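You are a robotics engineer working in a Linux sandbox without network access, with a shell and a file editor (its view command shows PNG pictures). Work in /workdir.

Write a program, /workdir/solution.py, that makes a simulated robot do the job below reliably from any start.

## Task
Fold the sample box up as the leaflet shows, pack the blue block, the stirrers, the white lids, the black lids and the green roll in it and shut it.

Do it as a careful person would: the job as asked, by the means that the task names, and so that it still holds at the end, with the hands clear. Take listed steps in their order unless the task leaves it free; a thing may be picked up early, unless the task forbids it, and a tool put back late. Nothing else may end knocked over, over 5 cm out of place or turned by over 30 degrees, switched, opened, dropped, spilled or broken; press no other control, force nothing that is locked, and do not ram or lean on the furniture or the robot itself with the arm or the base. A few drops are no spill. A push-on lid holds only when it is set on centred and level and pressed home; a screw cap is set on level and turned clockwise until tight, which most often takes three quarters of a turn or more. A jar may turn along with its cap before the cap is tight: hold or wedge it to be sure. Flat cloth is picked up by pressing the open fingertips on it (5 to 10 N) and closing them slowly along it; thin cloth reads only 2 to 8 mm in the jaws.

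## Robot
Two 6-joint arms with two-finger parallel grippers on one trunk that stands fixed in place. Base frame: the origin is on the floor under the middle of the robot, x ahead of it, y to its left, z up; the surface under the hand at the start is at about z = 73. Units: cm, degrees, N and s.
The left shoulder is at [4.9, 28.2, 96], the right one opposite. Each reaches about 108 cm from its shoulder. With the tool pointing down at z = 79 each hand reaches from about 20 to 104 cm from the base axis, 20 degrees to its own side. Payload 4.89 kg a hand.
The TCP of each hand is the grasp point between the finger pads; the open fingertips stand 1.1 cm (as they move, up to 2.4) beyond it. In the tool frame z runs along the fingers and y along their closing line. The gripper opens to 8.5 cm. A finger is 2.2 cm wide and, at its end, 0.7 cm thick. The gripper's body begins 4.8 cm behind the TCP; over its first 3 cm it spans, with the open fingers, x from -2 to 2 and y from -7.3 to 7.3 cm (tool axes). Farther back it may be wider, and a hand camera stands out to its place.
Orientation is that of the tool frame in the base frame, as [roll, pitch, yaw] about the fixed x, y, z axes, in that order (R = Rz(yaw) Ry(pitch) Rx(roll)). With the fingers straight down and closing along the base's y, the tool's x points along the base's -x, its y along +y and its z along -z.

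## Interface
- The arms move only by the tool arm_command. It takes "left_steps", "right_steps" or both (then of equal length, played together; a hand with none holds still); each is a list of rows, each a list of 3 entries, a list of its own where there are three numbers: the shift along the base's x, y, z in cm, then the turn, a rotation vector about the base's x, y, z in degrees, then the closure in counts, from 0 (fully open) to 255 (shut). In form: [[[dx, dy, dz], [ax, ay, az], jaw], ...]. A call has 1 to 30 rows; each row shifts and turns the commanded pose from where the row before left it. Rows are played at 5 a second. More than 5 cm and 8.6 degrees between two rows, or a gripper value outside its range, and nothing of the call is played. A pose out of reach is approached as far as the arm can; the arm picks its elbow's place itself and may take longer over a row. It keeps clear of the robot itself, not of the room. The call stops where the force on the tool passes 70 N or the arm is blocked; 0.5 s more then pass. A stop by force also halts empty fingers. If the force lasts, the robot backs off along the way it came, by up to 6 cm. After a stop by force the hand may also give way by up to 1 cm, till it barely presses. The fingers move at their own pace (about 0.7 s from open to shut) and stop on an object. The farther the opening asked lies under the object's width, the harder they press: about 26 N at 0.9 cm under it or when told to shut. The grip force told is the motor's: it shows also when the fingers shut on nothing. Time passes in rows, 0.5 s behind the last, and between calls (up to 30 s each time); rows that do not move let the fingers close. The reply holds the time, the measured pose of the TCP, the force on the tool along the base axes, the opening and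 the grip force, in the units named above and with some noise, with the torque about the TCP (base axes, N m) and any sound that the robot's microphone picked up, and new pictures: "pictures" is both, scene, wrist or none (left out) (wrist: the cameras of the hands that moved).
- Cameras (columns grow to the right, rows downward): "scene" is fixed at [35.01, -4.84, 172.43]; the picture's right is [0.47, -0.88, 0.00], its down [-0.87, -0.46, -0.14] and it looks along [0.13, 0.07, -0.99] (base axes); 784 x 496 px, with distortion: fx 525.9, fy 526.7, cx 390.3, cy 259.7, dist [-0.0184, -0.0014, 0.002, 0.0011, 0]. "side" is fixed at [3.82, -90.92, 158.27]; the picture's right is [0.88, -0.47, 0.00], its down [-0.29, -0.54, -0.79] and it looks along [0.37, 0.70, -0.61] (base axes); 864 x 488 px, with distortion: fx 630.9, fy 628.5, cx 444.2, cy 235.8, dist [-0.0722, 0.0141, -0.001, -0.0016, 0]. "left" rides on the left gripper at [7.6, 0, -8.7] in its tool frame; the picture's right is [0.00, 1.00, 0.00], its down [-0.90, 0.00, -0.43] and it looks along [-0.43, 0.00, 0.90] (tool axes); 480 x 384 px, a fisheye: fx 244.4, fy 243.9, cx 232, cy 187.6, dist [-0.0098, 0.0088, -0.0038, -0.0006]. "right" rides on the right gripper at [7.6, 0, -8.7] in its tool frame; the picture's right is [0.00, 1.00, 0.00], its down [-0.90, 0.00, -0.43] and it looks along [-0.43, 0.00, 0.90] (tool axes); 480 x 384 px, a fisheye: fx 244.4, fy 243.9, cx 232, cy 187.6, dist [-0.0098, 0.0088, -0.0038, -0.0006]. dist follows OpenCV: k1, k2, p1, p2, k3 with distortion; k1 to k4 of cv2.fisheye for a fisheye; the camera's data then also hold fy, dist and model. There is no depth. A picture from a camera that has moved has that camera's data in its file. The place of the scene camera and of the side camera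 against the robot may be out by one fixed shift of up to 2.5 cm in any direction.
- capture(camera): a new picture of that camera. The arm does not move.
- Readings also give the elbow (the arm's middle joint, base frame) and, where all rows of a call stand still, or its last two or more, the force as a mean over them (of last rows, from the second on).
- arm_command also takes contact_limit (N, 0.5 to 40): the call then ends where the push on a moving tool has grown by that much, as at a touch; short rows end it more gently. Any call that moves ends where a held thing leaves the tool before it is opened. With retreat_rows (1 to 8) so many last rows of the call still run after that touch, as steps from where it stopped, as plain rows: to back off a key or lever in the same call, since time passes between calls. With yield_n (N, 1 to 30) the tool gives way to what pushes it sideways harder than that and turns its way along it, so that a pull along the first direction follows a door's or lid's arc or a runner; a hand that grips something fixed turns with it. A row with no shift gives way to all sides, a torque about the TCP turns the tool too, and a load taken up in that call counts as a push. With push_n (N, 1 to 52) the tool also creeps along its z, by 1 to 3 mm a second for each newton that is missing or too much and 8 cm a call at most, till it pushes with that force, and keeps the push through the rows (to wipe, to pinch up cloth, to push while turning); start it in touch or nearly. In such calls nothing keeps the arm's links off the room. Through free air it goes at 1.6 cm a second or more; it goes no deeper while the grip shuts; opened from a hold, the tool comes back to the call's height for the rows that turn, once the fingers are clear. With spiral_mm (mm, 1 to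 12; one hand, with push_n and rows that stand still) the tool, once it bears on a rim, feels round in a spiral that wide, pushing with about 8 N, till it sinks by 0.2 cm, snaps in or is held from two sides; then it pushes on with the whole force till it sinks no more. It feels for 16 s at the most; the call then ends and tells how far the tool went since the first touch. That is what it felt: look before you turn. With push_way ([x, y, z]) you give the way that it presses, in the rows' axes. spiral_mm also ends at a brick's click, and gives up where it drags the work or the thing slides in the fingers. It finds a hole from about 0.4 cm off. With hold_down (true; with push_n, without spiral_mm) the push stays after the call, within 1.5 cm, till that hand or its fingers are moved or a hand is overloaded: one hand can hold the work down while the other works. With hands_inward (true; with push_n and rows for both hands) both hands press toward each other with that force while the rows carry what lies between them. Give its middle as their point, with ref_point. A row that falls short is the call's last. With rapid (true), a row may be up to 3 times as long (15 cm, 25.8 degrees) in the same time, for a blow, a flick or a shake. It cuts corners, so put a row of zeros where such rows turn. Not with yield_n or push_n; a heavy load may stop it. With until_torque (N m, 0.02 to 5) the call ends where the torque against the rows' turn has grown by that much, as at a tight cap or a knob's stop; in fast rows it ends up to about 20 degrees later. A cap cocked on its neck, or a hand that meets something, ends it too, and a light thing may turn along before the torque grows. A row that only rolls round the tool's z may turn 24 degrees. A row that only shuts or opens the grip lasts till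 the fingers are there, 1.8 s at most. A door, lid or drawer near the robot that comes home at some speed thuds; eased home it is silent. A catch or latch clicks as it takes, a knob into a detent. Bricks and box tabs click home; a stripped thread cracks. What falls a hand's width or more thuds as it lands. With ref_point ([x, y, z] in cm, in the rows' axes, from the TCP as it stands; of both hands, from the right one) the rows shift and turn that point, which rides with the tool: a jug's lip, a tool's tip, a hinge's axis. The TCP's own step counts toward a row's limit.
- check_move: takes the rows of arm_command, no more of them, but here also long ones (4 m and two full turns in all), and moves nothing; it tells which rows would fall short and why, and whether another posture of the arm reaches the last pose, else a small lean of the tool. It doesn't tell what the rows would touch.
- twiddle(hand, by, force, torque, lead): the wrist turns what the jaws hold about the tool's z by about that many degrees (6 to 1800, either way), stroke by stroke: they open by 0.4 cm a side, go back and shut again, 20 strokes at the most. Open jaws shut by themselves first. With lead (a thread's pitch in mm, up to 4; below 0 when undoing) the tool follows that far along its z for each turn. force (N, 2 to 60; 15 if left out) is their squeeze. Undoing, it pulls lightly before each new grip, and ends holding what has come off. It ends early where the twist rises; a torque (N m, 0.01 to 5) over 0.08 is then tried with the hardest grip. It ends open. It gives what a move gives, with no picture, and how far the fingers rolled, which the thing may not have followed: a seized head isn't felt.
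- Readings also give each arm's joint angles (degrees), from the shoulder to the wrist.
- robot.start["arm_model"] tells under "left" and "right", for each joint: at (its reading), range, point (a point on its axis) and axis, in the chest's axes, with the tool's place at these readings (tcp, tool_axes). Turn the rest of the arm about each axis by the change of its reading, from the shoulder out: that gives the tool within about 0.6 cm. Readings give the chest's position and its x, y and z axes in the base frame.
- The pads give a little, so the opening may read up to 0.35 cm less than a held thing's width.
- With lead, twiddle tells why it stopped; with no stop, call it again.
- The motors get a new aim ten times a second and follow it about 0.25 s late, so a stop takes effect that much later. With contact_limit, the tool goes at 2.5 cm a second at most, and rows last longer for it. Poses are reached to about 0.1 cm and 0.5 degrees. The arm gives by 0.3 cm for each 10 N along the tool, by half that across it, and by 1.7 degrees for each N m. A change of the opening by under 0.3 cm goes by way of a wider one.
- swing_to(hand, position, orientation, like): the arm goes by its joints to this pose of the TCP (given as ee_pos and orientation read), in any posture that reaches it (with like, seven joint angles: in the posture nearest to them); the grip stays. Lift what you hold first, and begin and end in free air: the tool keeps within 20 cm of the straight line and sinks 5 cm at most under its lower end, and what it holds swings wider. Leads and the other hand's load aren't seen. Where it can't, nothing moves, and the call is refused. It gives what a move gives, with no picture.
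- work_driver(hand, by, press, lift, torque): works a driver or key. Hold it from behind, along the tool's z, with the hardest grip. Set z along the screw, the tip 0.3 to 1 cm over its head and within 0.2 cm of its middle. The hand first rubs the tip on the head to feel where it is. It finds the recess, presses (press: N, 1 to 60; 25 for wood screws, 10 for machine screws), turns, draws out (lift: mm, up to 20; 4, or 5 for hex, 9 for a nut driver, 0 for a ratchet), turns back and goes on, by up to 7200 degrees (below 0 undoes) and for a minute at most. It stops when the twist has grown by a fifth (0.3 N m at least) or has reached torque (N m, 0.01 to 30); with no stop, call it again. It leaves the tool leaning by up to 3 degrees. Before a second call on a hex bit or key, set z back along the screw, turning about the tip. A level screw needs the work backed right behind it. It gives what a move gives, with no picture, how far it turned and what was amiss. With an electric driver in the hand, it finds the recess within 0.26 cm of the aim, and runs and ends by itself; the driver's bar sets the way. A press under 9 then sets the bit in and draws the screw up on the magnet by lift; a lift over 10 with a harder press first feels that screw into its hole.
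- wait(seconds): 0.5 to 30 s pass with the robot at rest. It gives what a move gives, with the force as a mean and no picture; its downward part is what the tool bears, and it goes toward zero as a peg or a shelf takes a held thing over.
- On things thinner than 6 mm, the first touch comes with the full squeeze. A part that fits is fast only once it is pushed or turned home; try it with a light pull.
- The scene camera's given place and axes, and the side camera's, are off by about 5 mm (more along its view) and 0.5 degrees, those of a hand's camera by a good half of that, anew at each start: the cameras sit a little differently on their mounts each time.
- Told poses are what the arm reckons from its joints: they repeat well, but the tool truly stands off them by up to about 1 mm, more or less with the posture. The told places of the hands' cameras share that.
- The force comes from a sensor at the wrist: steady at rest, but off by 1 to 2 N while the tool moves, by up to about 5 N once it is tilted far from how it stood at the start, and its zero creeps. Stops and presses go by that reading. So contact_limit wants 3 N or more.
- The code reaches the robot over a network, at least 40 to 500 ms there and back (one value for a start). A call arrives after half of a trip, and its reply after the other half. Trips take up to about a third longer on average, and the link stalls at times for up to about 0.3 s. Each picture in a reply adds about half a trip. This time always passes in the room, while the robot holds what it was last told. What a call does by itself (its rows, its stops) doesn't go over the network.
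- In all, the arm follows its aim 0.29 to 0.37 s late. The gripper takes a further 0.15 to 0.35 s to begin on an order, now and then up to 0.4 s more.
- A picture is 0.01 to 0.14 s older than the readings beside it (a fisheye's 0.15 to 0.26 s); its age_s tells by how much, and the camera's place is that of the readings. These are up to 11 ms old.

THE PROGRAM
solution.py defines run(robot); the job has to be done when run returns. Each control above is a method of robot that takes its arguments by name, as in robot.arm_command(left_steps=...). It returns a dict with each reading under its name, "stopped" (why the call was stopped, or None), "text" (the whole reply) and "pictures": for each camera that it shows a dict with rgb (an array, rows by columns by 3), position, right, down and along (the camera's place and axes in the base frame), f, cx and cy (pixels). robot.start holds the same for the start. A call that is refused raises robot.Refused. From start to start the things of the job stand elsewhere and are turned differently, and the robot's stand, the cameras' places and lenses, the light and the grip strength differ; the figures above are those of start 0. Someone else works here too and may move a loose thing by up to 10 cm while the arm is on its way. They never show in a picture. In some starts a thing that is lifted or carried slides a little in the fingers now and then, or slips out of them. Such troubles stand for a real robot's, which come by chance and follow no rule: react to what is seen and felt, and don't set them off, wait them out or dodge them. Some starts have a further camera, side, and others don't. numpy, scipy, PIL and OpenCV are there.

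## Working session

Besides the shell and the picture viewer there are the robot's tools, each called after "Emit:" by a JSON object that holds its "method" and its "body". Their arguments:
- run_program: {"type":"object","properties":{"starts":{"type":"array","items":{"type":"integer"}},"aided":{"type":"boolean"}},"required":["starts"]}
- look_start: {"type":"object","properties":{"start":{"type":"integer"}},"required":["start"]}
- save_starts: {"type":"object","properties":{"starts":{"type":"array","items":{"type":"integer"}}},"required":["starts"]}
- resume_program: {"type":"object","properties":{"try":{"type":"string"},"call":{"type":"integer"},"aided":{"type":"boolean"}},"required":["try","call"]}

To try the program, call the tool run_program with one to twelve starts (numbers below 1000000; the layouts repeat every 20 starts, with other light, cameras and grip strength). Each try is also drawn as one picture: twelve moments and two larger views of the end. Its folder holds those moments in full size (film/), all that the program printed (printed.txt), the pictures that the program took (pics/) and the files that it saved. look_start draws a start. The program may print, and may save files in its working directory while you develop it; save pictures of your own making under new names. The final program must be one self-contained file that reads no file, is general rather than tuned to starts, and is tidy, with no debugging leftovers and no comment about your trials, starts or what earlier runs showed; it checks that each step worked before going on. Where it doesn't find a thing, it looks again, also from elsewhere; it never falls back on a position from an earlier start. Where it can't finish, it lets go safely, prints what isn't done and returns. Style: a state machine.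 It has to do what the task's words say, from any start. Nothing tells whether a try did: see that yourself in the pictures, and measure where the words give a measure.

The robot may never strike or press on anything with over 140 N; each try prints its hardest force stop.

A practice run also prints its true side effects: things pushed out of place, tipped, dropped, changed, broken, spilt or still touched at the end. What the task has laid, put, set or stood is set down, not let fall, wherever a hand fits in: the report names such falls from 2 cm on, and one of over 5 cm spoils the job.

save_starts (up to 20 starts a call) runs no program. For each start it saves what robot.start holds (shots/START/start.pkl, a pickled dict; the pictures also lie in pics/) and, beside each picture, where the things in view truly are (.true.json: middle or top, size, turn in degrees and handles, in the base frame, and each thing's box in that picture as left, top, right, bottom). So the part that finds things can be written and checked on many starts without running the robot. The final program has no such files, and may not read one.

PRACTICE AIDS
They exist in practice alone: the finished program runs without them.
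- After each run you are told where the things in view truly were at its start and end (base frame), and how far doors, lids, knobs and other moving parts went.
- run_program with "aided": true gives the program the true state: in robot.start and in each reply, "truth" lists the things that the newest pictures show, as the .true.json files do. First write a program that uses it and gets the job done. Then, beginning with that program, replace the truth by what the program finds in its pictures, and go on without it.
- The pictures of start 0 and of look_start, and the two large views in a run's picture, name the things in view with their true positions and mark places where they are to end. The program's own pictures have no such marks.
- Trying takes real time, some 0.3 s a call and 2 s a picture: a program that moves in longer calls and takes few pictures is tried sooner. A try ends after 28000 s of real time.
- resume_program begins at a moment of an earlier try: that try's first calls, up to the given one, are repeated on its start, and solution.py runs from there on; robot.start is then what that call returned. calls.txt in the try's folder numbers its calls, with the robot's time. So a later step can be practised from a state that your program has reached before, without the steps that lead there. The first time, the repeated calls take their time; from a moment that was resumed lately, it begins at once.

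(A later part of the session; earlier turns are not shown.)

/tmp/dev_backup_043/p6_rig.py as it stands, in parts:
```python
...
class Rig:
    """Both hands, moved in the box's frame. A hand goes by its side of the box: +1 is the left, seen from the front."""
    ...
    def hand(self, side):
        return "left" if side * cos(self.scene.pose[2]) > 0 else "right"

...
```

View /workdir/pics/b.png

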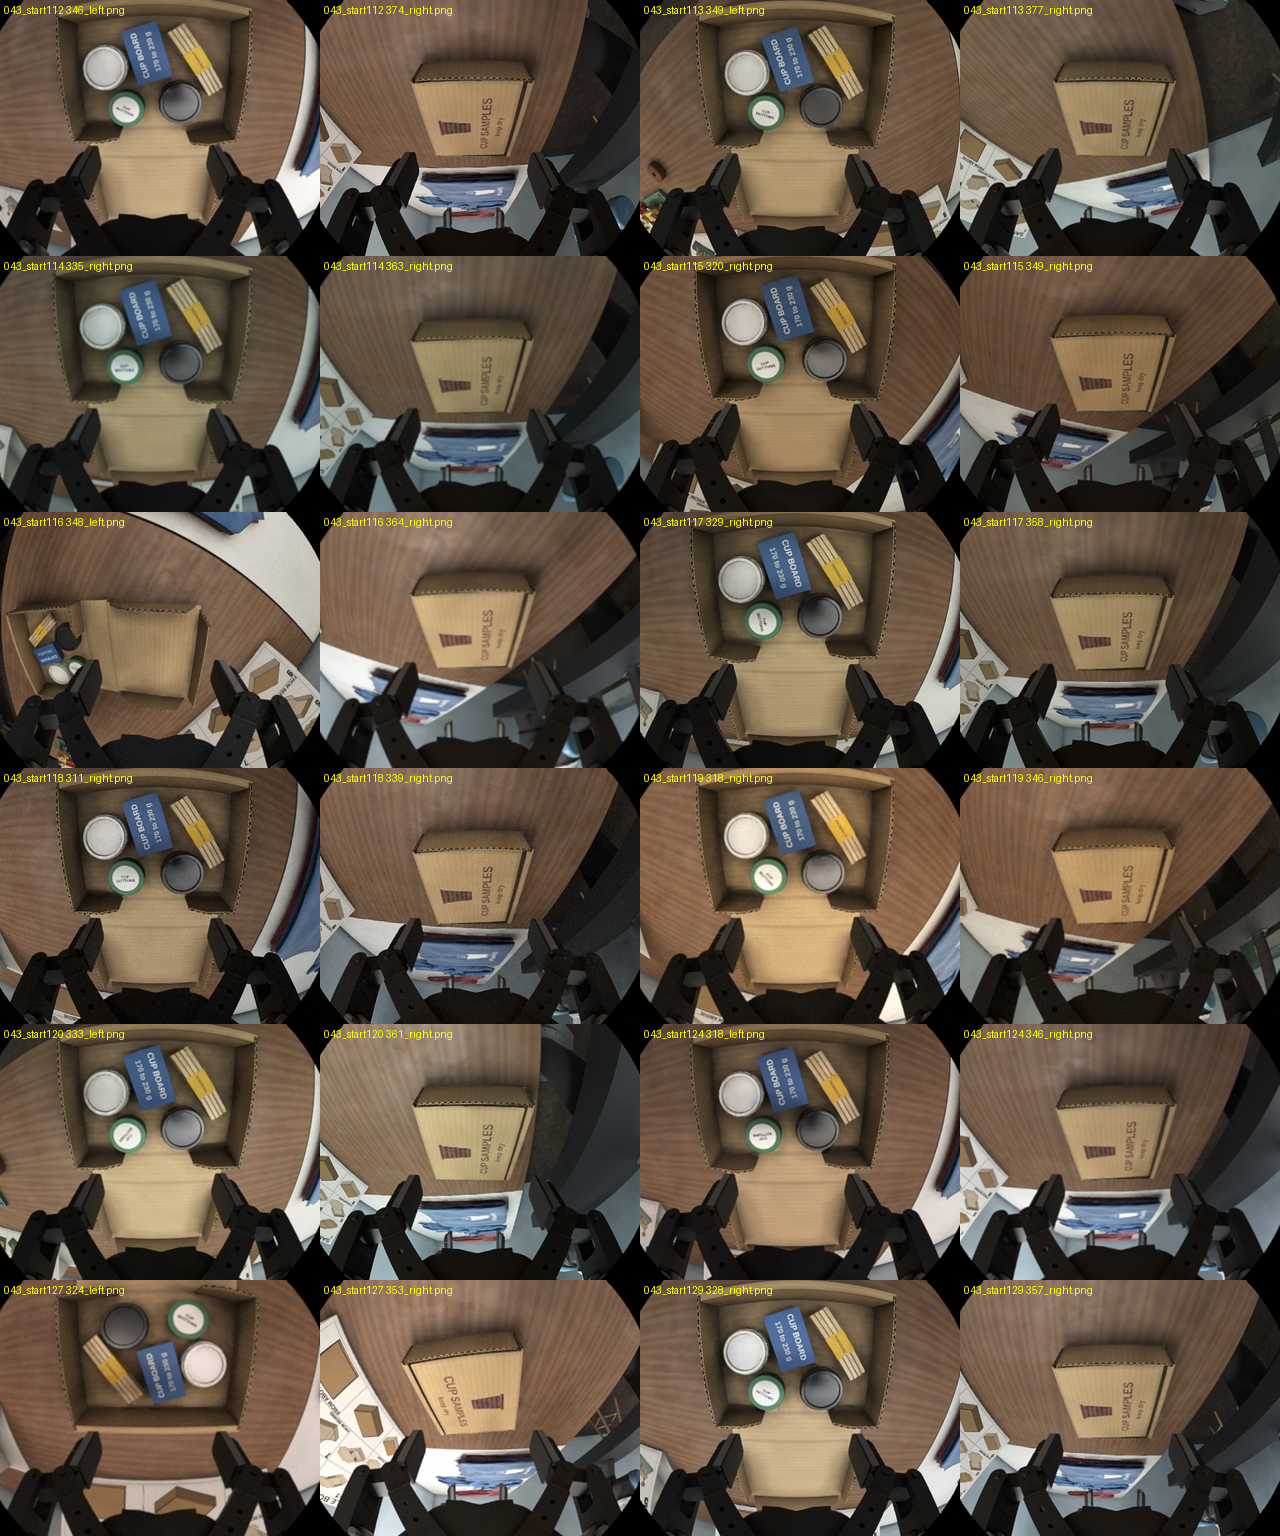

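View /workdir/runs/043_start120/film.png

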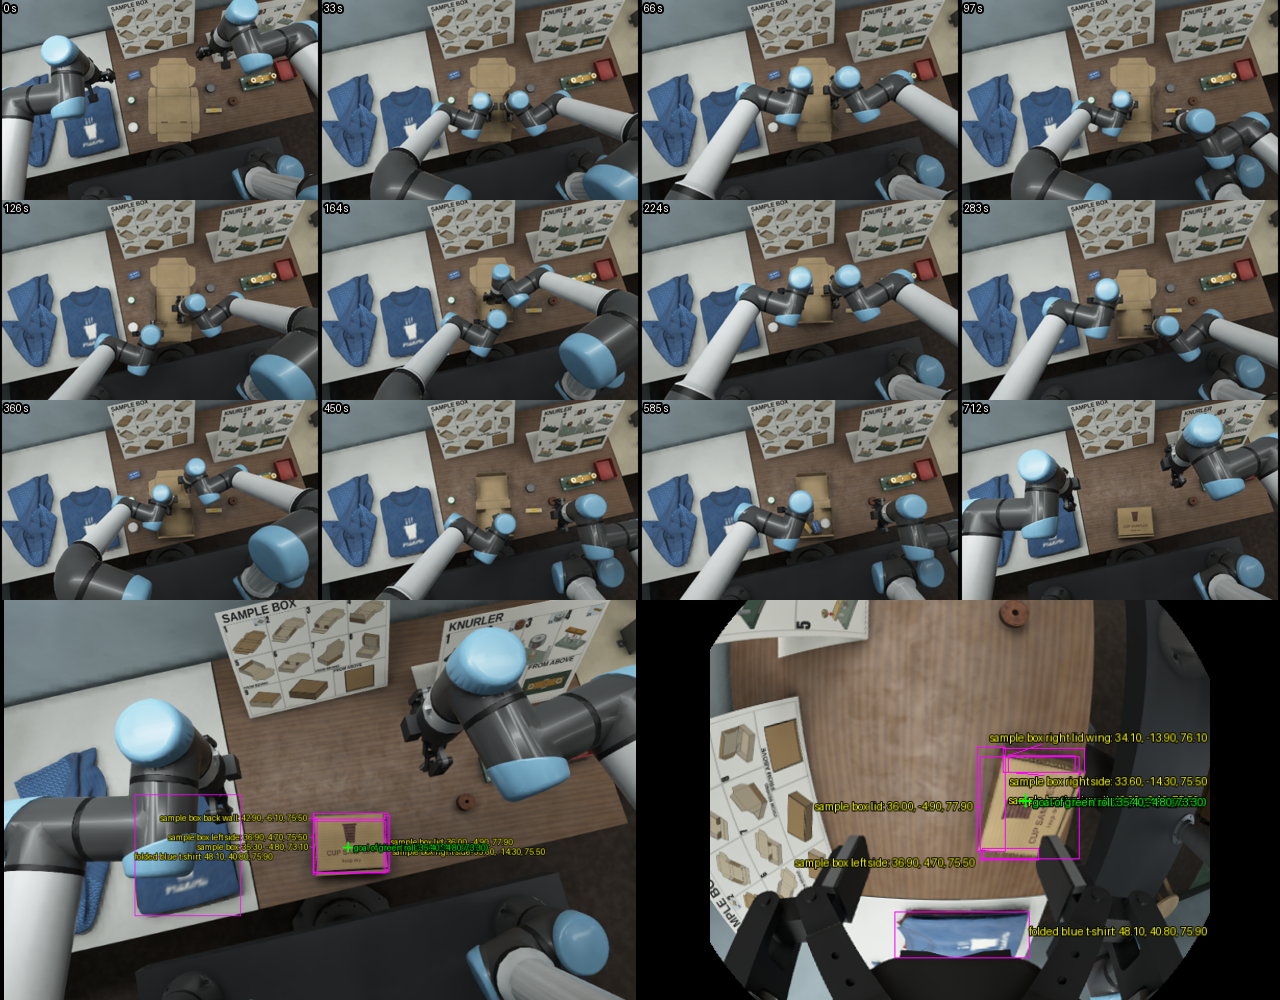

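```bash
cd /workdir && awk '$2>195 && $2<300' runs/043_start120/calls.txt | tr '\n' ';' | sed 's/ s arm_command//g'; echo; ls runs/043_start120/pics | grep png | sed -n 24,48p | tr '\n' ' '; grep -c capture runs/043_start120/calls.txt; grep -n capture runs/043_start120/calls.txt | awk '{print NR": "$2}' | sed -n 20,44p | tr '\n' ' '
```

```text
79 195.3;80 200.2;81 200.5 s capture;82 200.8 s capture;83 205.2;84 208.0;85 209.7;86 209.9 s capture;87 215.5;88 218.6;89 223.5;90 223.8 s capture;91 224.1 s capture;92 226.7;93 229.5;94 231.2;95 231.4 s capture;96 233.6;97 234.9;98 237.1;99 238.8;100 243.1;101 246.4;102 246.6 s capture;103 246.9 s capture;104 251.6;105 253.9;106 256.4;107 256.5 s capture;108 259.4;109 261.4;110 264.4;111 268.2;112 268.4 s capture;113 268.7 s capture;114 272.9;115 275.2;116 277.7;117 277.9 s capture;118 281.0;119 283.0;120 285.9;121 289.8;122 290.0 s capture;123 290.4 s capture;124 293.1;125 296.0;126 297.7;127 297.9 s capture;
083_left.png 094_left.png 095_right.png 100_right.png 105_left.png 106_right.png 111_left.png 116_left.png 117_right.png 121_right.png 129_left.png 130_right.png 135_left.png 141_left.png 142_right.png 146_left.png 152_left.png 153_right.png 157_right.png 165_left.png 166_right.png 171_right.png 176_left.png 177_right.png 181_right.png 77
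20: 147.7 21: 176.0 22: 176.3 23: 185.6 24: 200.5 25: 200.8 26: 209.9 27: 223.8 28: 224.1 29: 231.4 30: 246.6 31: 246.9 32: 256.5 33: 268.4 34: 268.7 35: 277.9 36: 290.0 37: 290.4 38: 297.9 39: 313.0 40: 313.3 41: 321.1 42: 336.3 43: 336.6 44: 344.8 
```

```bash
cd /workdir && python3 - <<'E'
from PIL import Image, ImageDraw
fs=['116_left','117_right','129_left','130_right','141_left','142_right']
W=Image.new('RGB',(480*3,384*2))
for i,f in enumerate(fs):
    im=Image.open(f'runs/043_start120/pics/{f}.png').convert('RGB'); ImageDraw.Draw(im).text((5,5),f,fill=(255,255,0)); W.paste(im,(480*(i//2),384*(i%2)))
W.save('pics/a.png')
E
```

```text
(no output)
```

View /workdir/pics/a.png

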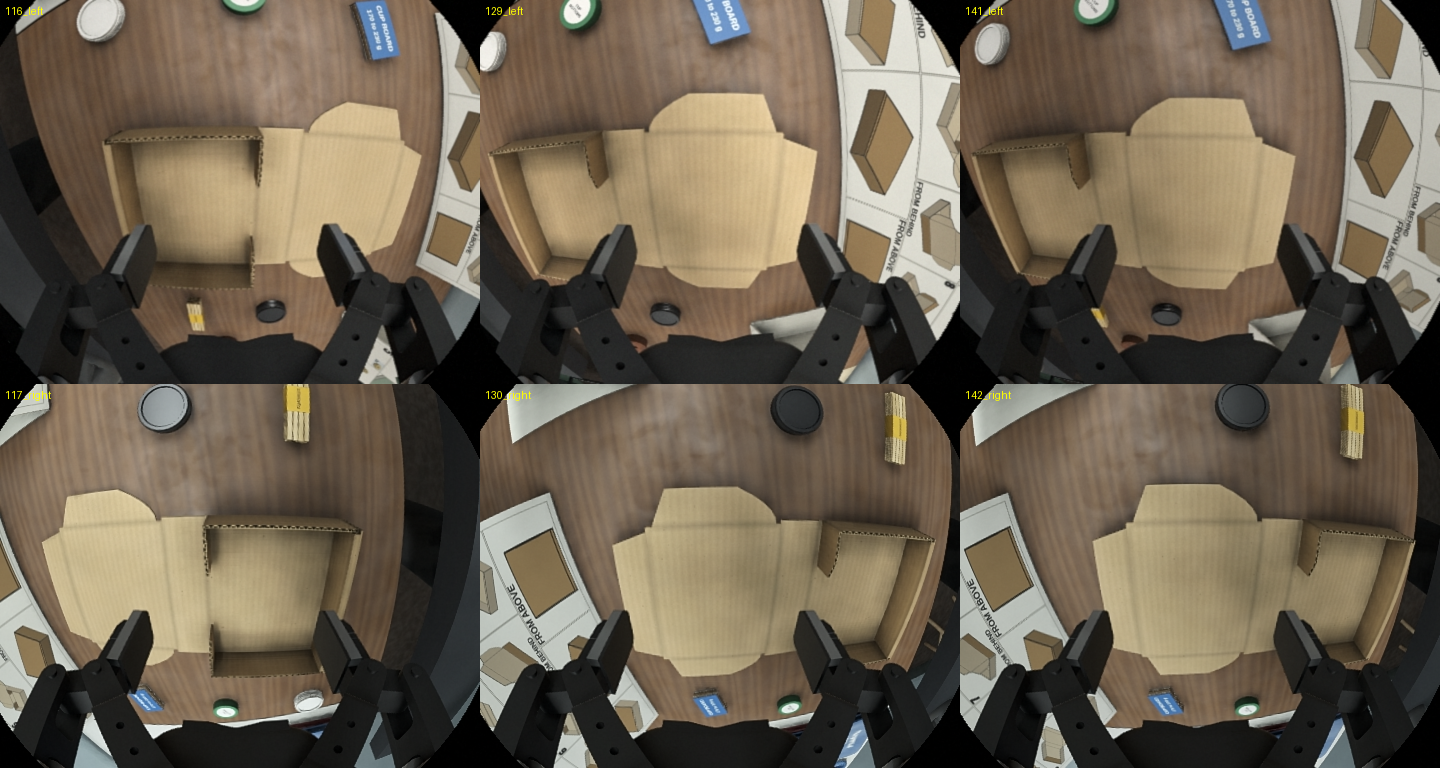

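```bash
cd /workdir && grep -H 'back wall rests' runs/0[34]*/printed.txt | cut -c1-100; cat S L; for d in runs/041_* runs/040_*; do echo "## $d"; awk '/== FOLD lift the back wall/{p=1} /== FOLD raise the back/{p=0} p' $d/log.txt | grep -v 'fit\|check\|==\|crease\|spot' | tail -n +3 | sed 's/  */ /g; s/ t=[0-9.]*//' | awk 'NR==1||NR>=4' | grep -v 'SEE right' | cut -c1-110 | sed -n '2,4p;$p' ; done | head -90
```

```text
runs/042_start100/printed.txt:CHECK_FOLD: the back wall rests at 3 degrees
runs/043_start112/printed.txt:CHECK_FOLD: the back wall rests at 3 degrees
runs/043_start112/printed.txt:CHECK_FOLD: the back wall rests at 5 degrees
runs/043_start113/printed.txt:CHECK_FOLD: the back wall rests at 2 degrees
runs/043_start120/printed.txt:CHECK_FOLD: the back wall rests at 5 degrees
runs/043_start129/printed.txt:CHECK_FOLD: the back wall rests at 4 degrees
#!/bin/bash
# S run from to : log between calls
d=/workdir/runs/$1
awk -v a=$2 -v b=$3 '{ if (match($0,/^  \[[0-9]+\]/)) n=substr($0,4,RLENGTH-4)+0; if (n>=a && n<=b) print }' $d/log.txt | sed -e 's/ (the readings are from after the stop)//; s/; the commanded pose is now the measured one//; s/ tilt0//; s/ w8.[45][0-9]//g; s/ stops so far: [0-9]*, the hardest at [0-9]* N//; s/the force on the tool changed by as much as was asked.*/TOUCH/; s/ RS=.. LS=.. RFE=90 LFE=90//' | grep -v "${4:-XXXX}" | cut -c1-200
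#!/bin/bash
# L prefix : print printed + log
d=/workdir/runs/$1; echo $d; cat $d/printed.txt | tail -20; cat $d/log.txt
## runs/041_start0
 [97] | l 50N | R 11.37,-11.44,2.44 F0,-0,-0 w0.60 
 [98] cl | l 50N | R 11.40,-11.46,0.02 F-0,-1,5 w0.60 
 [99] | l 50N | R 11.47,-10.70,0.04 F3,-21,4 w0.60 
 [102] SEE left box[42.8, -6.0, 73.1] yaw-10.0 tilt0 RS=89 LS=89 RBE=90 LBE=90 BW=13 LID=-2
## runs/041_start11
 [100] | L 11.39,11.52,2.46 F-0,0,0 w0.73 | r 51N 
 [101] cl | L 11.37,11.46,-0.01 F-1,-2,4 w0.73 | r 51N 
 [102] | L 11.45,10.61,-0.04 F0,17,3 w0.59 | r 51N 
 [106] SEE left box[46.1, 3.5, 73.1] yaw-3.0 tilt0 RS=89 LS=89 RBE=91 LBE=91 BW=12 LID=-2
## runs/041_start12
 [112] | l 49N | R 11.31,-11.38,2.44 F0,0,0 w0.52 
 [113] cl | l 50N | R 11.37,-11.41,0.00 F1,-0,4 w0.52 
 [114] | l 49N | R 11.42,-10.62,0.01 F2,-20,5 w0.52 
 [117] SEE left box[45.4, 2.4, 73.1] yaw-8.0 tilt0 RS=89 LS=89 RBE=90 LBE=91 BW=12 LID=-2
## runs/041_start14
 [130] | L 11.43,11.44,2.51 F-0,-1,0 w0.65 | r 50N 
 [131] cl | L 11.43,11.46,-0.00 F1,-0,3 w0.65 | r 50N 
 [132] | L 11.52,10.63,0.02 F1,18,4 w0.65 | r 50N 
 [136] SEE left box[45.2, 2.7, 73.1] yaw-1.0 tilt0 RS=89 LS=89 RBE=92 LBE=93 BW=12 LID=-2
## runs/041_start3
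 [153] | l 51N | R 11.19,-11.42,2.43 F-1,-0,1 w0.59 
 [154] cl | l 51N | R 11.23,-11.46,-0.03 F-1,0,5 w0.59 
 [155] | l 50N | R 11.29,-10.64,0.02 F1,-20,2 w0.59 
 [158] SEE left box[44.8, -5.9, 73.1] yaw-13.0 tilt0 RS=90 LS=90 RBE=91 LBE=90 BW=13 LID=-2
## runs/041_start38
 [139] | l 52N | R 11.31,-11.44,2.59 F0,0,0 w0.59 
 [140] cl | l 51N | R 11.31,-11.43,-0.05 F1,0,2 w0.56 
 [141] | l 52N | R 11.40,-10.80,-0.00 F3,-23,2 w0.59 
 [144] SEE left box[44.3, -3.3, 73.1] yaw4.0 tilt0 LS=89 RBE=90 LBE=91 BW=14 LID=-2
## runs/041_start41
 [134] | L 11.29,11.33,2.52 F0,-0,-0 w0.57 | r 50N 
 [135] cl | L 11.27,11.31,-0.00 F-0,0,4 w0.57 | r 49N 
 [136] | L 11.44,10.65,-0.01 F3,23,3 w0.53 | r 50N 
 [139] SEE left box[38.6, 0.8, 73.1] yaw1.0 tilt0 RS=90 LS=90 RBE=91 LBE=92 BW=13 LID=-2
## runs/041_start47
 [103] | l 49N | R 11.26,11.39,2.51 F1,-0,-1 w0.67 
 [104] cl | l 48N | R 11.25,11.39,-0.01 F2,0,3 w0.67 
 [105] | l 49N | R 11.28,10.60,0.01 F2,20,4 w0.64 
 [108] SEE left box[67.0, -0.4, 73.1] yaw-179.0 tilt0 RS=89 LS=89 RBE=90 LBE=91 BW=12 LID=-3
## runs/041_start5
 [108] | L 11.40,11.43,2.55 F-0,-0,1 w0.55 | r 50N 
 [109] cl | L 11.46,11.44,-0.03 F-1,-1,2 w0.55 | r 49N 
 [110] | L 11.56,10.65,-0.00 F3,20,3 w0.55 | r 49N 
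 [113] SEE left box[54.4, 2.7, 73.1] yaw10.0 tilt0 RS=89 RBE=90 LBE=91 BW=14 LID=-2
## runs/041_start6
 [118] | L 11.21,11.44,2.47 F0,0,0 w0.60 | r 49N 
 [119] cl | L 11.32,11.43,0.01 F-2,3,6 w0.64 | r 49N 
 [120] | L 11.41,10.69,0.04 F2,19,3 w0.60 | r 49N 
 [124] SEE left box[53.8, -3.8, 73.1] yaw4.0 tilt0 RS=89 LS=90 RBE=92 LBE=89 BW=12 LID=-2
## runs/041_start8
 [100] | L 11.32,11.48,2.44 F0,0,0 w0.64 | r 50N 
 [101] cl | L 11.35,11.41,0.01 F-1,1,5 w0.64 | r 50N 
 [102] | L 11.35,10.57,0.03 F-1,18,3 w0.64 | r 50N 
 [107] SEE left box[42.6, 1.0, 73.1] yaw-2.0 tilt0 RS=89 LS=89 RBE=90 LBE=91 BW=12 LID=-2
## runs/041_start9
 [111] | l 50N | R 11.28,-11.44,2.40 F0,-1,0 w0.63 
 [112] cl | l 50N | R 11.37,-11.49,0.04 F0,-1,5 w0.63 
 [113] | l 51N | R 11.46,-10.74,0.04 F3,-21,2 w0.63 
 [116] SEE left box[48.9, -2.3, 73.1] yaw3.0 tilt0 RS=90 LS=89 RBE=90 LBE=92 BW=13 LID=-2
## runs/040_start15
```

```bash
cd /workdir && ./S 041_start12 106 119; ./S 041_start9 106 118 'SEE\|fit'; cat dev/e14.py; for s in 042_start100 043_start112 043_start113 043_start120 043_start129; do echo $s; awk '$2>195 && $2<330' runs/$s/calls.txt | tr '\n' ';' | sed 's/ s arm_command//g; s/ s capture/c/g'; echo; done | cut -c1-700
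```

```text
  [106] SEE right box[45.2, 2.3, 73.1] yaw-9.0 RBE=90 LBE=91 WT=91 IW=88
    fit T [45.1   2.34 -8.48] share 0.88 err [-0.1   0.04  0.52] 
    fit T [45.1   2.35 -8.48] share 0.83 err [-0.1   0.05  0.52] 
    crease LBE 80..120
    fit T [45.1   2.35 -8.48] share 0.88 err [-0.1   0.05  0.52] 
== FOLD lift the back wall (after call 106, cpu 9)
  [107] t=236.0 | L 2.56,1.81,5.54 F-0,0,0 | R 12.06,-11.99,15.93 F0,-0,-0 
  [108] t=238.7 cl | L 2.49,1.79,0.72 F0,1,-0 
  [109] t=240.2 press | L 2.58,1.77,0.38 F-8,2,45 w8.60 
  [110] SEE right box[45.2, 2.3, 73.1] yaw-9.0 RS=89 LS=89 LFE=90 RBE=90 LBE=91 FW=89 WT=91 IW=88
    fit T [45.13  2.38 -8.49] share 0.97 err [-0.07  0.08  0.51] 
  [111] t=241.6 | l 49N | R 11.24,-11.42,9.06 F1,-0,0 w0.52 
  [112] t=243.7 | l 49N | R 11.31,-11.38,2.44 F0,0,0 w0.52 
  [113] t=245.8 cl | l 50N | R 11.37,-11.41,0.00 F1,-0,4 w0.52 
  [114] t=247.3 | l 49N | R 11.42,-10.62,0.01 F2,-20,5 w0.52 
  [115] t=251.3 | l 49N | R 9.56,-16.72,3.74 F1,-0,-1 w0.52 
== CHECK_FOLD lift the back wall (after call 115, cpu 9)
  [116] t=254.6 | L 19.81,7.37,15.71 F-0,-0,-0 | R 20.07,-7.49,15.90 F1,-0,-0 
  [117] SEE left box[45.4, 2.4, 73.1] yaw-8.0 RS=89 LS=89 RBE=90 LBE=91 BW=12 LID=-2
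  [118] SEE right box[45.4, 2.4, 73.1] yaw-8.0 RS=89 LS=89 RBE=90 LBE=91 BW=12 LID=-2
    fit T [45.25  2.5  -7.8 ] share 0.92 err [-0.15  0.1   0.2 ] BW=12
    fit T [45.11  2.5  -8.11] share 0.63 err [-0.29  0.1  -0.11] 
    crease BW 4..20
    fit T [45.28  2.49 -7.69] share 0.91 err [-0.12  0.09  0.31] BW=11
== FOLD raise the back wall (after call 118, cpu 9)
  [119] t=258.7 | L -0.08,3.96,5.51 F-0,0,0 | R 24.11,-7.03,17.95 F-0,-0,-0 
  [106] t=254.1 | L 2.36,1.84,5.49 F0,-1,1 | R 12.01,-11.86,15.98 F-0,-0,-0 
  [107] t=256.9 cl | L 2.35,1.82,0.68 F-0,-0,1 
  [108] t=258.6 press | L 2.38,1.83,0.36 F-10,5,46 
  [110] t=261.8 | l 51N | R 11.29,-11.50,8.96 F-0,0,0 w0.63 
  [111] t=263.1 | l 50N | R 11.28,-11.44,2.40 F0,-1,0 w0.63 
  [112] t=265.4 cl | l 50N | R 11.37,-11.49,0.04 F0,-1,5 w0.63 
  [113] t=267.0 | l 51N | R 11.46,-10.74,0.04 F3,-21,2 w0.63 
  [114] t=271.1 | l 50N | R 9.64,-16.73,3.73 F-0,0,-0 w0.63 
== CHECK_FOLD lift the back wall (after call 114, cpu 9)
  [115] t=275.3 | L 19.74,7.34,15.57 F-1,-0,1 | R 20.07,-7.56,15.89 F-0,-0,-0 
    crease BW 6..20
== FOLD raise the back wall (after call 117, cpu 9)
  [118] t=279.4 | L 24.10,6.99,18.06 F-0,-1,1 | R -0.00,-4.05,5.50 F0,-0,-0 

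_go = Rig.go
def go(self, side, *ways, **options):
    if not DBG['tag'].startswith('FOLD shut') or len(ways) < 3: return _go(self, side, *ways, **options)
    for k in range(0, len(ways), 2):
        try: _go(self, side, *ways[k:k+2], **options)
        finally: SEE(self, self.hand(side))
        if self.arms.reading['stopped']: break
Rig.go = go
042_start100
86 195.7;87 198.5;88 200.3;89 200.4c;90 206.0;91 209.0;92 213.8;93 214.0c;94 214.2c;95 216.8;96 219.6;97 221.2;98 221.5c;99 223.8;100 225.0;101 227.2;102 228.8;103 232.8;104 236.9;105 237.1c;106 237.3c;107 240.7;108 243.4;109 245.0;110 245.2c;111 248.3;112 249.6;113 252.8;114 254.4;115 258.4;116 262.5;117 262.7c;118 262.9c;119 266.0;120 268.7;121 270.3;122 270.5c;123 277.4;124 281.9;125 285.3;126 285.4c;127 285.6c;128 288.5;129 291.7;130 293.3;131 293.5c;132 296.4;133 297.6;134 299.8;135 301.4;136 308.2;137 310.2;138 314.2;139 314.3c;140 314.5c;141 317.1;142 320.3;143 321.9;144 322.1c;145 323.4;146 324.6;147 326.8;148 328.4;
043_start112
94 197.5;95 200.4;96 205.1;97 205.2c;98 205.3c;99 209.4;100 212.0;101 213.5;102 213.6c;103 219.0;104 221.8;105 226.6;106 226.6c;107 226.7c;108 229.1;109 231.7;110 233.2;111 233.3c;112 234.4;113 236.4;114 238.5;115 239.9;116 241.0;117 245.3;118 248.6;119 248.6c;120 248.7c;121 252.6;122 255.2;123 256.7;124 256.8c;125 259.5;126 260.6;127 262.7;128 264.1;129 265.2;130 269.4;131 273.3;132 273.4c;133 273.5c;134 276.6;135 279.2;136 280.7;137 280.8c;138 283.4;139 284.5;140 286.6;141 288.1;142 292.2;143 296.1;144 296.2c;145 296.3c;146 299.0;147 301.6;148 303.1;149 303.2c;150 310.0;151 314.3;152 317.6;153 317.6c;154 317.8c;155 320.1;156 323.2;157 324.7;158 324.8c;159 327.5;160 328.6;
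043_start113
95 197.1;96 200.2;97 203.6;98 204.5;99 206.7;100 210.7;101 213.1;102 217.8;103 218.0c;104 218.3c;105 222.9;106 225.6;107 227.1;108 227.3c;109 232.9;110 235.9;111 240.6;112 240.8c;113 241.1c;114 245.4;115 248.3;116 249.8;117 250.0c;118 255.6;119 258.7;120 263.5;121 263.6c;122 263.9c;123 266.4;124 269.1;125 270.7;126 270.9c;127 273.7;128 274.9;129 277.0;130 278.6;131 279.8;132 283.7;133 287.7;134 287.9c;135 288.2c;136 291.4;137 294.1;138 295.7;139 295.9c;140 298.7;141 299.9;142 302.8;143 304.4;144 308.4;145 312.4;146 312.6c;147 312.9c;148 315.8;149 318.5;150 320.1;151 320.2c;152 327.2;
043_start120
79 195.3;80 200.2;81 200.5c;82 200.8c;83 205.2;84 208.0;85 209.7;86 209.9c;87 215.5;88 218.6;89 223.5;90 223.8c;91 224.1c;92 226.7;93 229.5;94 231.2;95 231.4c;96 233.6;97 234.9;98 237.1;99 238.8;100 243.1;101 246.4;102 246.6c;103 246.9c;104 251.6;105 253.9;106 256.4;107 256.5c;108 259.4;109 261.4;110 264.4;111 268.2;112 268.4c;113 268.7c;114 272.9;115 275.2;116 277.7;117 277.9c;118 281.0;119 283.0;120 285.9;121 289.8;122 290.0c;123 290.4c;124 293.1;125 296.0;126 297.7;127 297.9c;128 300.0;129 301.3;130 303.5;131 305.2;132 309.5;133 312.8;134 313.0c;135 313.3c;136 316.3;137 319.1;138 320.8;139 321.1c;140 328.1;
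043_start129
77 196.3;78 198.1;79 198.5c;80 204.3;81 207.6;82 212.6;83 213.0c;84 213.6c;85 218.2;86 221.1;87 222.9;88 223.3c;89 229.2;90 232.4;91 237.5;92 237.9c;93 238.5c;94 243.7;95 246.1;96 249.1;97 249.5c;98 252.6;99 254.8;100 257.8;101 261.9;102 262.2c;103 262.9c;104 265.9;105 268.8;106 270.6;107 271.0c;108 274.1;109 275.6;110 277.9;111 279.7;112 281.1;113 285.6;114 289.8;115 290.2c;116 290.9c;117 294.4;118 297.4;119 299.2;120 299.6c;121 302.7;122 304.1;123 306.5;124 308.3;125 312.7;126 317.0;127 317.4c;128 318.0c;129 321.5;130 324.4;131 326.2;132 326.6c;
```

```bash
cd /workdir && cat > dev/e15.py <<'E'

_go = Rig.go
def go(self, side, *ways, **options):
    if not DBG['tag'].startswith('FOLD lift the back') or len(ways) < 6: return _go(self, side, *ways, **options)
    _go(self, side, *ways[:-2], **options); SEE(self, self.hand(-side), self.hand(side))
    _go(self, side, *ways[-2:], **options)
Rig.go = go
E
./B "stop=raise the back wall" +e15
```

```text
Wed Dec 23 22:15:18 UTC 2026
```

Emit:
{"method": "run_program", "body": {"starts": [100,112,113,120,129], "aided": true}}

```text
start 100: the program ran to its end; ended at 286 s after 132 calls; force stops 0; side effects: none; picture: runs/044_start100/film.png
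truly, at the start (base frame, cm): sample box middle [42.4, -6.0, 73.1], turned -102.0 degrees; blue block middle [66.7, 11.6, 73.8], turned -81.0 degrees; sample box inside top [42.6, -6.0, 73.3], turned -102.0 degrees; stirrers middle [36.9, -27.6, 73.8], turned 80.0 degrees; white lids middle [37.8, 18.2, 73.8], turned -96.0 degrees; black lids middle [49.9, -29.3, 73.8], turned 23.0 degrees; green roll middle [52.8, 16.2, 73.8], turned -65.0 degrees; brass thumb nut middle [47.7, -50.7, 79.9], turned -90.0 degrees; sample box left back ear middle [54.7, 3.6, 73.1], turned to 0.0 degrees (shut 90.0, open 0.0); sample box left side middle [45.0, 5.8, 73.1], turned to 0.0 degrees (shut 90.0, open 0.0); leaflet middle [73.6, -56.5, 86.3], turned -90.0 degrees; sample box right lid wing middle [59.5, -20.9, 73.1], turned to 0.0 degrees (shut 90.0, open 0.0); yellow bridge middle [47.7, -56.5, 78.6], turned -90.0 degrees; rusty wheel middle [39.7, -39.5, 74.1], turned -90.0 degrees; sample box left lid wing middle [64.1, 0.6, 73.1], turned to 0.0 degrees (shut 90.0, open 0.0); folded blue t-shirt middle [48.0, 40.8, 75.9], turned -89.0 degrees
truly, at the end (base frame, cm): sample box middle [39.1, -4.8, 73.1], turned -99.0 degrees; blue block middle [66.7, 11.6, 73.8], turned -81.0 degrees; sample box inside top [39.3, -4.8, 73.3], turned -99.0 degrees; stirrers middle [36.9, -27.6, 73.8], turned 80.0 degrees; white lids middle [37.8, 18.2, 73.8], turned -96.0 degrees; black lids middle [49.9, -29.3, 73.8], turned 23.0 degrees; green roll middle [52.8, 16.2, 73.8], turned -65.0 degrees; sample box right lid wing middle [56.5, -18.8, 76.3], turned to -1.4 degrees (shut 90.0, open 0.0); sample box left lid wing middle [60.0, 2.9, 76.3], turned to 0.0 degrees (shut 90.0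, open 0.0); sample box lid middle [57.9, -7.9, 76.2], turned to -2.0 degrees (shut 90.0, open 0.0); sample box lid flap middle [66.6, -9.3, 78.5], turned to -0.0 degrees (shut 90.0, open 0.0); sample box left back ear middle [47.4, 1.0, 75.5], turned to 90.5 degrees (shut 90.0, open 0.0); sample box right back ear middle [45.2, -12.9, 75.5], turned to 90.2 degrees (shut 90.0, open 0.0); sample box back wall middle [48.9, -6.4, 73.8], turned to 16.3 degrees (shut 90.0, open 0.0); sample box left side middle [40.7, 4.8, 75.5], turned to 88.8 degrees (shut 90.0, open 0.0); sample box right side middle [37.5, -14.4, 75.5], turned to 89.0 degrees (shut 90.0, open 0.0)
truly, parts that move: sample box left back ear turns from 90 (shut) to 0 (open) degrees: 0 at the start, -57.3 to 168.2 on the way, 90.5 at the end; sample box left side turns from 90 (shut) to 0 (open) degrees: 0 at the start, 0 to 155.6 on the way, 88.8 at the end; sample box right lid wing turns from 90 (shut) to 0 (open) degrees: 0 at the start, -1.5 to 0 on the way, -1.4 at the end; sample box left lid wing turns from 90 (shut) to 0 (open) degrees: 0 at the start, 0 to 0 on the way, 0 at the end; sample box right back ear turns from 90 (shut) to 0 (open) degrees: 0 at the start, -69.9 to 167.1 on the way, 90.2 at the end; sample box right side turns from 90 (shut) to 0 (open) degrees: 0 at the start, 0 to 159.1 on the way, 89 at the end; sample box back wall turns from 90 (shut) to 0 (open) degrees: -0 at the start, -0 to 61.6 on the way, 16.3 at the end; sample box lid turns from 90 (shut) to 0 (open) degrees: 0 at the start, -2.6 to 0 on the way, -2 at the end
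CHECK_FOLD: the back wall rests at 5 degrees
Not done: raise the back wall
Not done: fold the right wing up
Not done: fold the left wing up
Not done: fold the lid's flap up
Not done: pack the blue block
Not done: pack the stirrers
Not done: pack the white lids
Not done: pack the black lids
Not done: pack the green roll
Not done: lift the lid
Not done: shut the lid

start 112: the program ran to its end; ended at 249 s after 122 calls; force stops 0; side effects: none; picture: runs/044_start112/film.png
truly, at the start (base frame, cm): sample box middle [45.1, 2.3, 73.1], turned -100.0 degrees; blue block middle [65.4, 22.5, 73.8], turned 177.0 degrees; sample box inside top [45.3, 2.3, 73.3], turned -100.0 degrees; stirrers middle [46.8, -19.1, 73.8], turned -60.0 degrees; white lids middle [45.7, 23.5, 73.8], turned -85.0 degrees; black lids middle [61.9, -29.7, 73.8], turned 75.0 degrees; green roll middle [55.3, 21.9, 73.8], turned 41.0 degrees; sample box right back ear middle [52.9, -11.2, 73.1], turned to 0.0 degrees (shut 90.0, open 0.0); folded blue t-shirt middle [53.1, 45.8, 75.9], turned -89.0 degrees; sample box right lid wing middle [62.8, -11.8, 73.1], turned to 0.0 degrees (shut 90.0, open 0.0); sample box right side middle [43.1, -9.5, 73.1], turned to 0.0 degrees (shut 90.0, open 0.0); folded red t-shirt middle [53.8, 46.1, 73.9], turned -91.0 degrees; sample box back wall middle [55.0, 0.6, 73.1], turned to -0.0 degrees (shut 90.0, open 0.0); sample box lid middle [64.3, -1.0, 73.1], turned to 0.0 degrees (shut 90.0, open 0.0); sample box left back ear middle [56.9, 12.5, 73.1], turned to 0.0 degrees (shut 90.0, open 0.0); sample box left side middle [47.1, 14.1, 73.1], turned to 0.0 degrees (shut 90.0, open 0.0)
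truly, at the end (base frame, cm): sample box middle [45.4, 2.3, 73.1], turned -97.0 degrees; blue block middle [65.4, 22.5, 73.8], turned 177.0 degrees; sample box inside top [45.6, 2.3, 73.3], turned -97.0 degrees; stirrers middle [45.9, -20.1, 73.8], turned -60.0 degrees; white lids middle [45.7, 23.5, 73.8], turned -85.0 degrees; black lids middle [61.9, -29.7, 73.8], turned 75.0 degrees; green roll middle [55.3, 21.9, 73.8], turned 41.0 degrees; sample box right lid wing middle [63.4, -11.0, 75.8], turned to 0.0 degrees (shut 90.0, open 0.0); sample box left lid wing middle [66.1, 10.8, 75.8], turned to -0.0 degrees (shut 90.0, open 0.0); sample box lid middle [64.5, -0.1, 75.8], turned to -2.2 degrees (shut 90.0, open 0.0); sample box lid flap middle [73.3, -1.2, 77.6], turned to -0.0 degrees (shut 90.0, open 0.0); sample box left back ear middle [53.6, 8.3, 75.5], turned to 88.5 degrees (shut 90.0, open 0.0); sample box right back ear middle [51.8, -5.6, 75.5], turned to 90.2 degrees (shut 90.0, open 0.0); sample box back wall middle [55.3, 1.1, 73.7], turned to 14.2 degrees (shut 90.0, open 0.0); sample box left side middle [46.6, 11.9, 75.5], turned to 89.3 degrees (shut 90.0, open 0.0); sample box right side middle [44.2, -7.3, 75.5], turned to 89.3 degrees (shut 90.0, open 0.0)
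truly, parts that move: sample box right back ear turns from 90 (shut) to 0 (open) degrees: 0 at the start, -51.3 to 168.4 on the way, 90.2 at the end; sample box right lid wing turns from 90 (shut) to 0 (open) degrees: 0 at the start, 0 to 0 on the way, 0 at the end; sample box right side turns from 90 (shut) to 0 (open) degrees: 0 at the start, 0 to 153.8 on the way, 89.3 at the end; sample box back wall turns from 90 (shut) to 0 (open) degrees: -0 at the start, -0 to 56.5 on the way, 14.2 at the end; sample box lid turns from 90 (shut) to 0 (open) degrees: 0 at the start, -2.2 to 0 on the way, -2.2 at the end; sample box left back ear turns from 90 (shut) to 0 (open) degrees: 0 at the start, -58 to 166.5 on the way, 88.5 at the end; sample box left side turns from 90 (shut) to 0 (open) degrees: 0 at the start, 0 to 155.8 on the way, 89.3 at the end; sample box left front ear turns from 90 (shut) to 0 (open) degrees: -0 at the start, -58.1 to 157.7 on the way, 89.6 at the end
Not done: raise the back wall
Not done: fold the right wing up
Not done: fold the left wing up
Not done: fold the lid's flap up
Not done: pack the blue block
Not done: pack the stirrers
Not done: pack the white lids
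Not done: pack the black lids
Not done: pack the green roll
Not done: lift the lid
Not done: shut the lid

start 113: the program ran to its end; ended at 289 s after 139 calls; force stops 0; side effects: none; picture: runs/044_start113/film.png
truly, at the start (base frame, cm): sample box middle [54.0, 5.8, 73.1], turned -124.0 degrees; blue block middle [76.3, 25.9, 73.8], turned -97.0 degrees; sample box inside top [54.1, 5.7, 73.3], turned -124.0 degrees; stirrers middle [47.1, -12.8, 73.8], turned -175.0 degrees; white lids middle [45.7, 25.8, 73.8], turned -112.0 degrees; black lids middle [45.0, -28.0, 73.8], turned 34.0 degrees; green roll middle [66.6, 24.4, 73.8], turned 65.0 degrees; sample box right back ear middle [55.5, -9.8, 73.1], turned to 0.0 degrees (shut 90.0, open 0.0); sample box right lid wing middle [64.2, -14.5, 73.1], turned to 0.0 degrees (shut 90.0, open 0.0); sample box right side middle [47.2, -4.2, 73.1], turned to 0.0 degrees (shut 90.0, open 0.0); sample box back wall middle [62.3, 0.1, 73.1], turned to -0.0 degrees (shut 90.0, open 0.0); folded blue t-shirt middle [63.1, 50.8, 75.9], turned -89.0 degrees; rusty wheel middle [54.7, -29.5, 74.1], turned -90.0 degrees; sample box lid middle [70.1, -5.2, 73.1], turned to 0.0 degrees (shut 90.0, open 0.0); folded red t-shirt middle [63.8, 51.1, 73.9], turned -91.0 degrees; sample box right front ear middle [38.8, 1.6, 73.1], turned to -0.0 degrees (shut 90.0, open 0.0)
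truly, at the end (base frame, cm): sample box middle [54.5, 6.0, 73.1], turned -122.0 degrees; blue block middle [76.3, 25.9, 73.8], turned -97.0 degrees; sample box inside top [54.6, 5.9, 73.3], turned -122.0 degrees; stirrers middle [47.2, -14.8, 73.8], turned -175.0 degrees; white lids middle [45.7, 27.8, 73.8], turned -113.0 degrees; black lids middle [45.0, -28.0, 73.8], turned 34.0 degrees; green roll middle [66.6, 24.4, 73.8], turned 65.0 degrees; sample box right lid wing middle [65.2, -13.7, 76.0], turned to -0.0 degrees (shut 90.0, open 0.0); sample box left lid wing middle [76.8, 5.0, 76.0], turned to 0.0 degrees (shut 90.0, open 0.0); sample box lid middle [70.8, -4.2, 75.9], turned to -2.2 degrees (shut 90.0, open 0.0); sample box lid flap middle [78.3, -8.8, 77.9], turned to -0.0 degrees (shut 90.0, open 0.0); sample box left back ear middle [64.4, 8.1, 75.6], turned to 90.7 degrees (shut 90.0, open 0.0); sample box right back ear middle [57.0, -3.9, 75.6], turned to 90.3 degrees (shut 90.0, open 0.0); sample box back wall middle [62.9, 0.7, 73.8], turned to 14.9 degrees (shut 90.0, open 0.0); sample box left side middle [59.6, 14.2, 75.5], turned to 88.8 degrees (shut 90.0, open 0.0); sample box right side middle [49.4, -2.3, 75.5], turned to 88.8 degrees (shut 90.0, open 0.0)
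truly, parts that move: sample box right back ear turns from 90 (shut) to 0 (open) degrees: 0 at the start, -50.7 to 168.3 on the way, 90.3 at the end; sample box right lid wing turns from 90 (shut) to 0 (open) degrees: 0 at the start, 0 to 0 on the way, -0 at the end; sample box right side turns from 90 (shut) to 0 (open) degrees: 0 at the start, 0 to 153.6 on the way, 88.8 at the end; sample box back wall turns from 90 (shut) to 0 (open) degrees: -0 at the start, -0.1 to 55.7 on the way, 14.9 at the end; sample box lid turns from 90 (shut) to 0 (open) degrees: 0 at the start, -2.2 to 0 on the way, -2.2 at the end; sample box right front ear turns from 90 (shut) to 0 (open) degrees: -0 at the start, -50.7 to 155.1 on the way, 89.6 at the end; sample box left front ear turns from 90 (shut) to 0 (open) degrees: -0 at the start, -48.5 to 156.1 on the way, 89.6 at the end; sample box front wall turns from 90 (shut) to 0 (open) degrees: -0 at the start, -0 to 92.9 on the way, 89.4 at the end
Not done: raise the back wall
Not done: fold the right wing up
Not done: fold the left wing up
Not done: fold the lid's flap up
Not done: pack the blue block
Not done: pack the stirrers
Not done: pack the white lids
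Not done: pack the black lids
Not done: pack the green roll
Not done: lift the lid
Not done: shut the lid

start 120: the program ran to its end; ended at 247 s after 106 calls; force stops 0; side effects: none; picture: runs/044_start120/film.png
truly, at the start (base frame, cm): sample box middle [42.4, -6.0, 73.1], turned -102.0 degrees; blue block middle [66.7, 11.6, 73.8], turned -81.0 degrees; sample box inside top [42.6, -6.0, 73.3], turned -102.0 degrees; stirrers middle [36.9, -27.6, 73.8], turned 79.0 degrees; white lids middle [37.8, 18.2, 73.8], turned -96.0 degrees; black lids middle [49.9, -29.3, 73.8], turned 23.0 degrees; green roll middle [52.8, 16.1, 73.8], turned -65.0 degrees; sample box right lid wing middle [59.5, -20.9, 73.1], turned to 0.0 degrees (shut 90.0, open 0.0); sample box right back ear middle [49.7, -19.8, 73.1], turned to 0.0 degrees (shut 90.0, open 0.0); sample box lid middle [61.5, -10.1, 73.1], turned to 0.0 degrees (shut 90.0, open 0.0); sample box back wall middle [52.3, -8.1, 73.1], turned to -0.0 degrees (shut 90.0, open 0.0); sample box lid flap middle [70.4, -12.0, 73.1], turned to 0.0 degrees (shut 90.0, open 0.0); sample box right side middle [39.9, -17.8, 73.1], turned to 0.0 degrees (shut 90.0, open 0.0); folded blue t-shirt middle [48.1, 40.8, 75.9], turned -89.0 degrees; brass thumb nut middle [47.7, -50.7, 79.9], turned -90.0 degrees; folded red t-shirt middle [48.8, 41.1, 73.9], turned -91.0 degrees
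truly, at the end (base frame, cm): sample box middle [42.6, -6.1, 73.1], turned -100.0 degrees; blue block middle [66.7, 11.6, 73.8], turned -81.0 degrees; sample box inside top [42.8, -6.2, 73.3], turned -100.0 degrees; stirrers middle [36.9, -27.6, 73.8], turned 79.0 degrees; white lids middle [37.8, 18.2, 73.8], turned -96.0 degrees; black lids middle [49.9, -29.3, 73.8], turned 23.0 degrees; green roll middle [47.7, 17.0, 73.8], turned -67.0 degrees; sample box left lid wing middle [63.8, 1.3, 75.8], turned to 0.0 degrees (shut 90.0, open 0.0); sample box right lid wing middle [59.9, -20.4, 75.8], turned to 0.0 degrees (shut 90.0, open 0.0); sample box lid middle [61.6, -9.5, 75.7], turned to -2.4 degrees (shut 90.0, open 0.0); sample box lid flap middle [70.3, -11.1, 77.6], turned to -0.0 degrees (shut 90.0, open 0.0); sample box left back ear middle [51.0, -0.5, 75.5], turned to 90.0 degrees (shut 90.0, open 0.0); sample box right back ear middle [48.6, -14.3, 75.5], turned to 90.4 degrees (shut 90.0, open 0.0); sample box back wall middle [52.4, -7.9, 73.7], turned to 14.1 degrees (shut 90.0, open 0.0); sample box left side middle [44.3, 3.4, 75.5], turned to 89.3 degrees (shut 90.0, open 0.0); sample box right side middle [40.9, -15.7, 75.5], turned to 89.3 degrees (shut 90.0, open 0.0)
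truly, parts that move: sample box right lid wing turns from 90 (shut) to 0 (open) degrees: 0 at the start, 0 to 0 on the way, 0 at the end; sample box right back ear turns from 90 (shut) to 0 (open) degrees: 0 at the start, -61.8 to 167.6 on the way, 90.4 at the end; sample box lid turns from 90 (shut) to 0 (open) degrees: 0 at the start, -2.4 to 0 on the way, -2.4 at the end; sample box back wall turns from 90 (shut) to 0 (open) degrees: -0 at the start, -0 to 53.7 on the way, 14.1 at the end; sample box lid flap turns from 90 (shut) to 0 (open) degrees: 0 at the start, 0 to 0 on the way, -0 at the end; sample box right side turns from 90 (shut) to 0 (open) degrees: 0 at the start, 0 to 156.8 on the way, 89.3 at the end; sample box left side turns from 90 (shut) to 0 (open) degrees: 0 at the start, 0 to 157.3 on the way, 89.3 at the end; sample box left back ear turns from 90 (shut) to 0 (open) degrees: 0 at the start, -62.9 to 167.2 on the way, 90 at the end
Not done: raise the back wall
Not done: fold the right wing up
Not done: fold the left wing up
Not done: fold the lid's flap up
Not done: pack the blue block
Not done: pack the stirrers
Not done: pack the white lids
Not done: pack the black lids
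Not done: pack the green roll
Not done: lift the lid
Not done: shut the lid

start 129: the program ran to its end; ended at 290 s after 117 calls; force stops 0; side effects: none; picture: runs/044_start129/film.png
truly, at the start (base frame, cm): sample box middle [51.5, -2.7, 73.1], turned -89.0 degrees; blue block middle [75.1, 20.1, 73.8], turned 71.0 degrees; sample box inside top [51.7, -2.7, 73.3], turned -89.0 degrees; stirrers middle [38.3, -24.1, 73.8], turned 81.0 degrees; white lids middle [39.4, 21.3, 73.8], turned 131.0 degrees; black lids middle [59.1, -23.4, 73.8], turned -46.0 degrees; green roll middle [63.7, 17.4, 73.8], turned 37.0 degrees; sample box left back ear middle [61.2, 9.5, 73.1], turned to 0.0 degrees (shut 90.0, open 0.0); leaflet middle [78.6, -51.5, 86.3], turned -90.0 degrees; sample box left lid wing middle [71.1, 8.8, 73.1], turned to 0.0 degrees (shut 90.0, open 0.0); sample box left side middle [51.2, 9.3, 73.1], turned to 0.0 degrees (shut 90.0, open 0.0); brass thumb nut middle [52.7, -45.7, 79.9], turned -90.0 degrees; folded blue t-shirt middle [53.0, 45.8, 75.9], turned -89.0 degrees; folded red t-shirt middle [53.7, 46.1, 73.9], turned -91.0 degrees; yellow bridge middle [52.7, -51.5, 78.6], turned -90.0 degrees; sample box back wall middle [61.5, -2.4, 73.1], turned to -0.0 degrees (shut 90.0, open 0.0)
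truly, at the end (base frame, cm): sample box middle [48.1, -2.9, 73.1], turned -86.0 degrees; blue block middle [75.1, 20.1, 73.8], turned 71.0 degrees; sample box inside top [48.2, -2.9, 73.3], turned -86.0 degrees; stirrers middle [38.3, -24.1, 73.8], turned 81.0 degrees; white lids middle [39.4, 21.3, 73.8], turned 131.0 degrees; black lids middle [59.1, -23.4, 73.8], turned -46.0 degrees; green roll middle [63.7, 17.4, 73.8], turned 37.0 degrees; sample box left lid wing middle [66.8, 9.3, 76.3], turned to 0.1 degrees (shut 90.0, open 0.0); sample box right lid wing middle [68.1, -12.7, 76.3], turned to -0.0 degrees (shut 90.0, open 0.0); sample box lid middle [67.2, -1.7, 76.2], turned to -2.1 degrees (shut 90.0, open 0.0); sample box lid flap middle [75.9, -1.1, 78.4], turned to -0.0 degrees (shut 90.0, open 0.0); sample box left back ear middle [54.9, 4.6, 75.5], turned to 90.7 degrees (shut 90.0, open 0.0); sample box right back ear middle [55.8, -9.5, 75.5], turned to 90.9 degrees (shut 90.0, open 0.0); sample box back wall middle [58.0, -2.3, 73.8], turned to 16.2 degrees (shut 90.0, open 0.0); sample box left side middle [47.5, 6.7, 75.5], turned to 89.2 degrees (shut 90.0, open 0.0); sample box right side middle [48.7, -12.6, 75.5], turned to 89.5 degrees (shut 90.0, open 0.0)
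truly, parts that move: sample box left back ear turns from 90 (shut) to 0 (open) degrees: 0 at the start, -53.2 to 167.3 on the way, 90.7 at the end; sample box left lid wing turns from 90 (shut) to 0 (open) degrees: 0 at the start, 0 to 0.1 on the way, 0.1 at the end; sample box left side turns from 90 (shut) to 0 (open) degrees: 0 at the start, 0 to 154.4 on the way, 89.2 at the end; sample box back wall turns from 90 (shut) to 0 (open) degrees: -0 at the start, -0.2 to 58.5 on the way, 16.2 at the end; sample box right side turns from 90 (shut) to 0 (open) degrees: 0 at the start, 0 to 153.4 on the way, 89.5 at the end; sample box right front ear turns from 90 (shut) to 0 (open) degrees: -0 at the start, -50 to 155.5 on the way, 89.6 at the end; sample box right back ear turns from 90 (shut) to 0 (open) degrees: 0 at the start, -50 to 168.6 on the way, 90.9 at the end; sample box left front ear turns from 90 (shut) to 0 (open) degrees: -0 at the start, -53.3 to 155.6 on the way, 89.6 at the end
Not done: raise the back wall
Not done: fold the right wing up
Not done: fold the left wing up
Not done: fold the lid's flap up
Not done: pack the blue block
Not done: pack the stirrers
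Not done: pack the white lids
Not done: pack the black lids
Not done: pack the green roll
Not done: lift the lid
Not done: shut the lid
```

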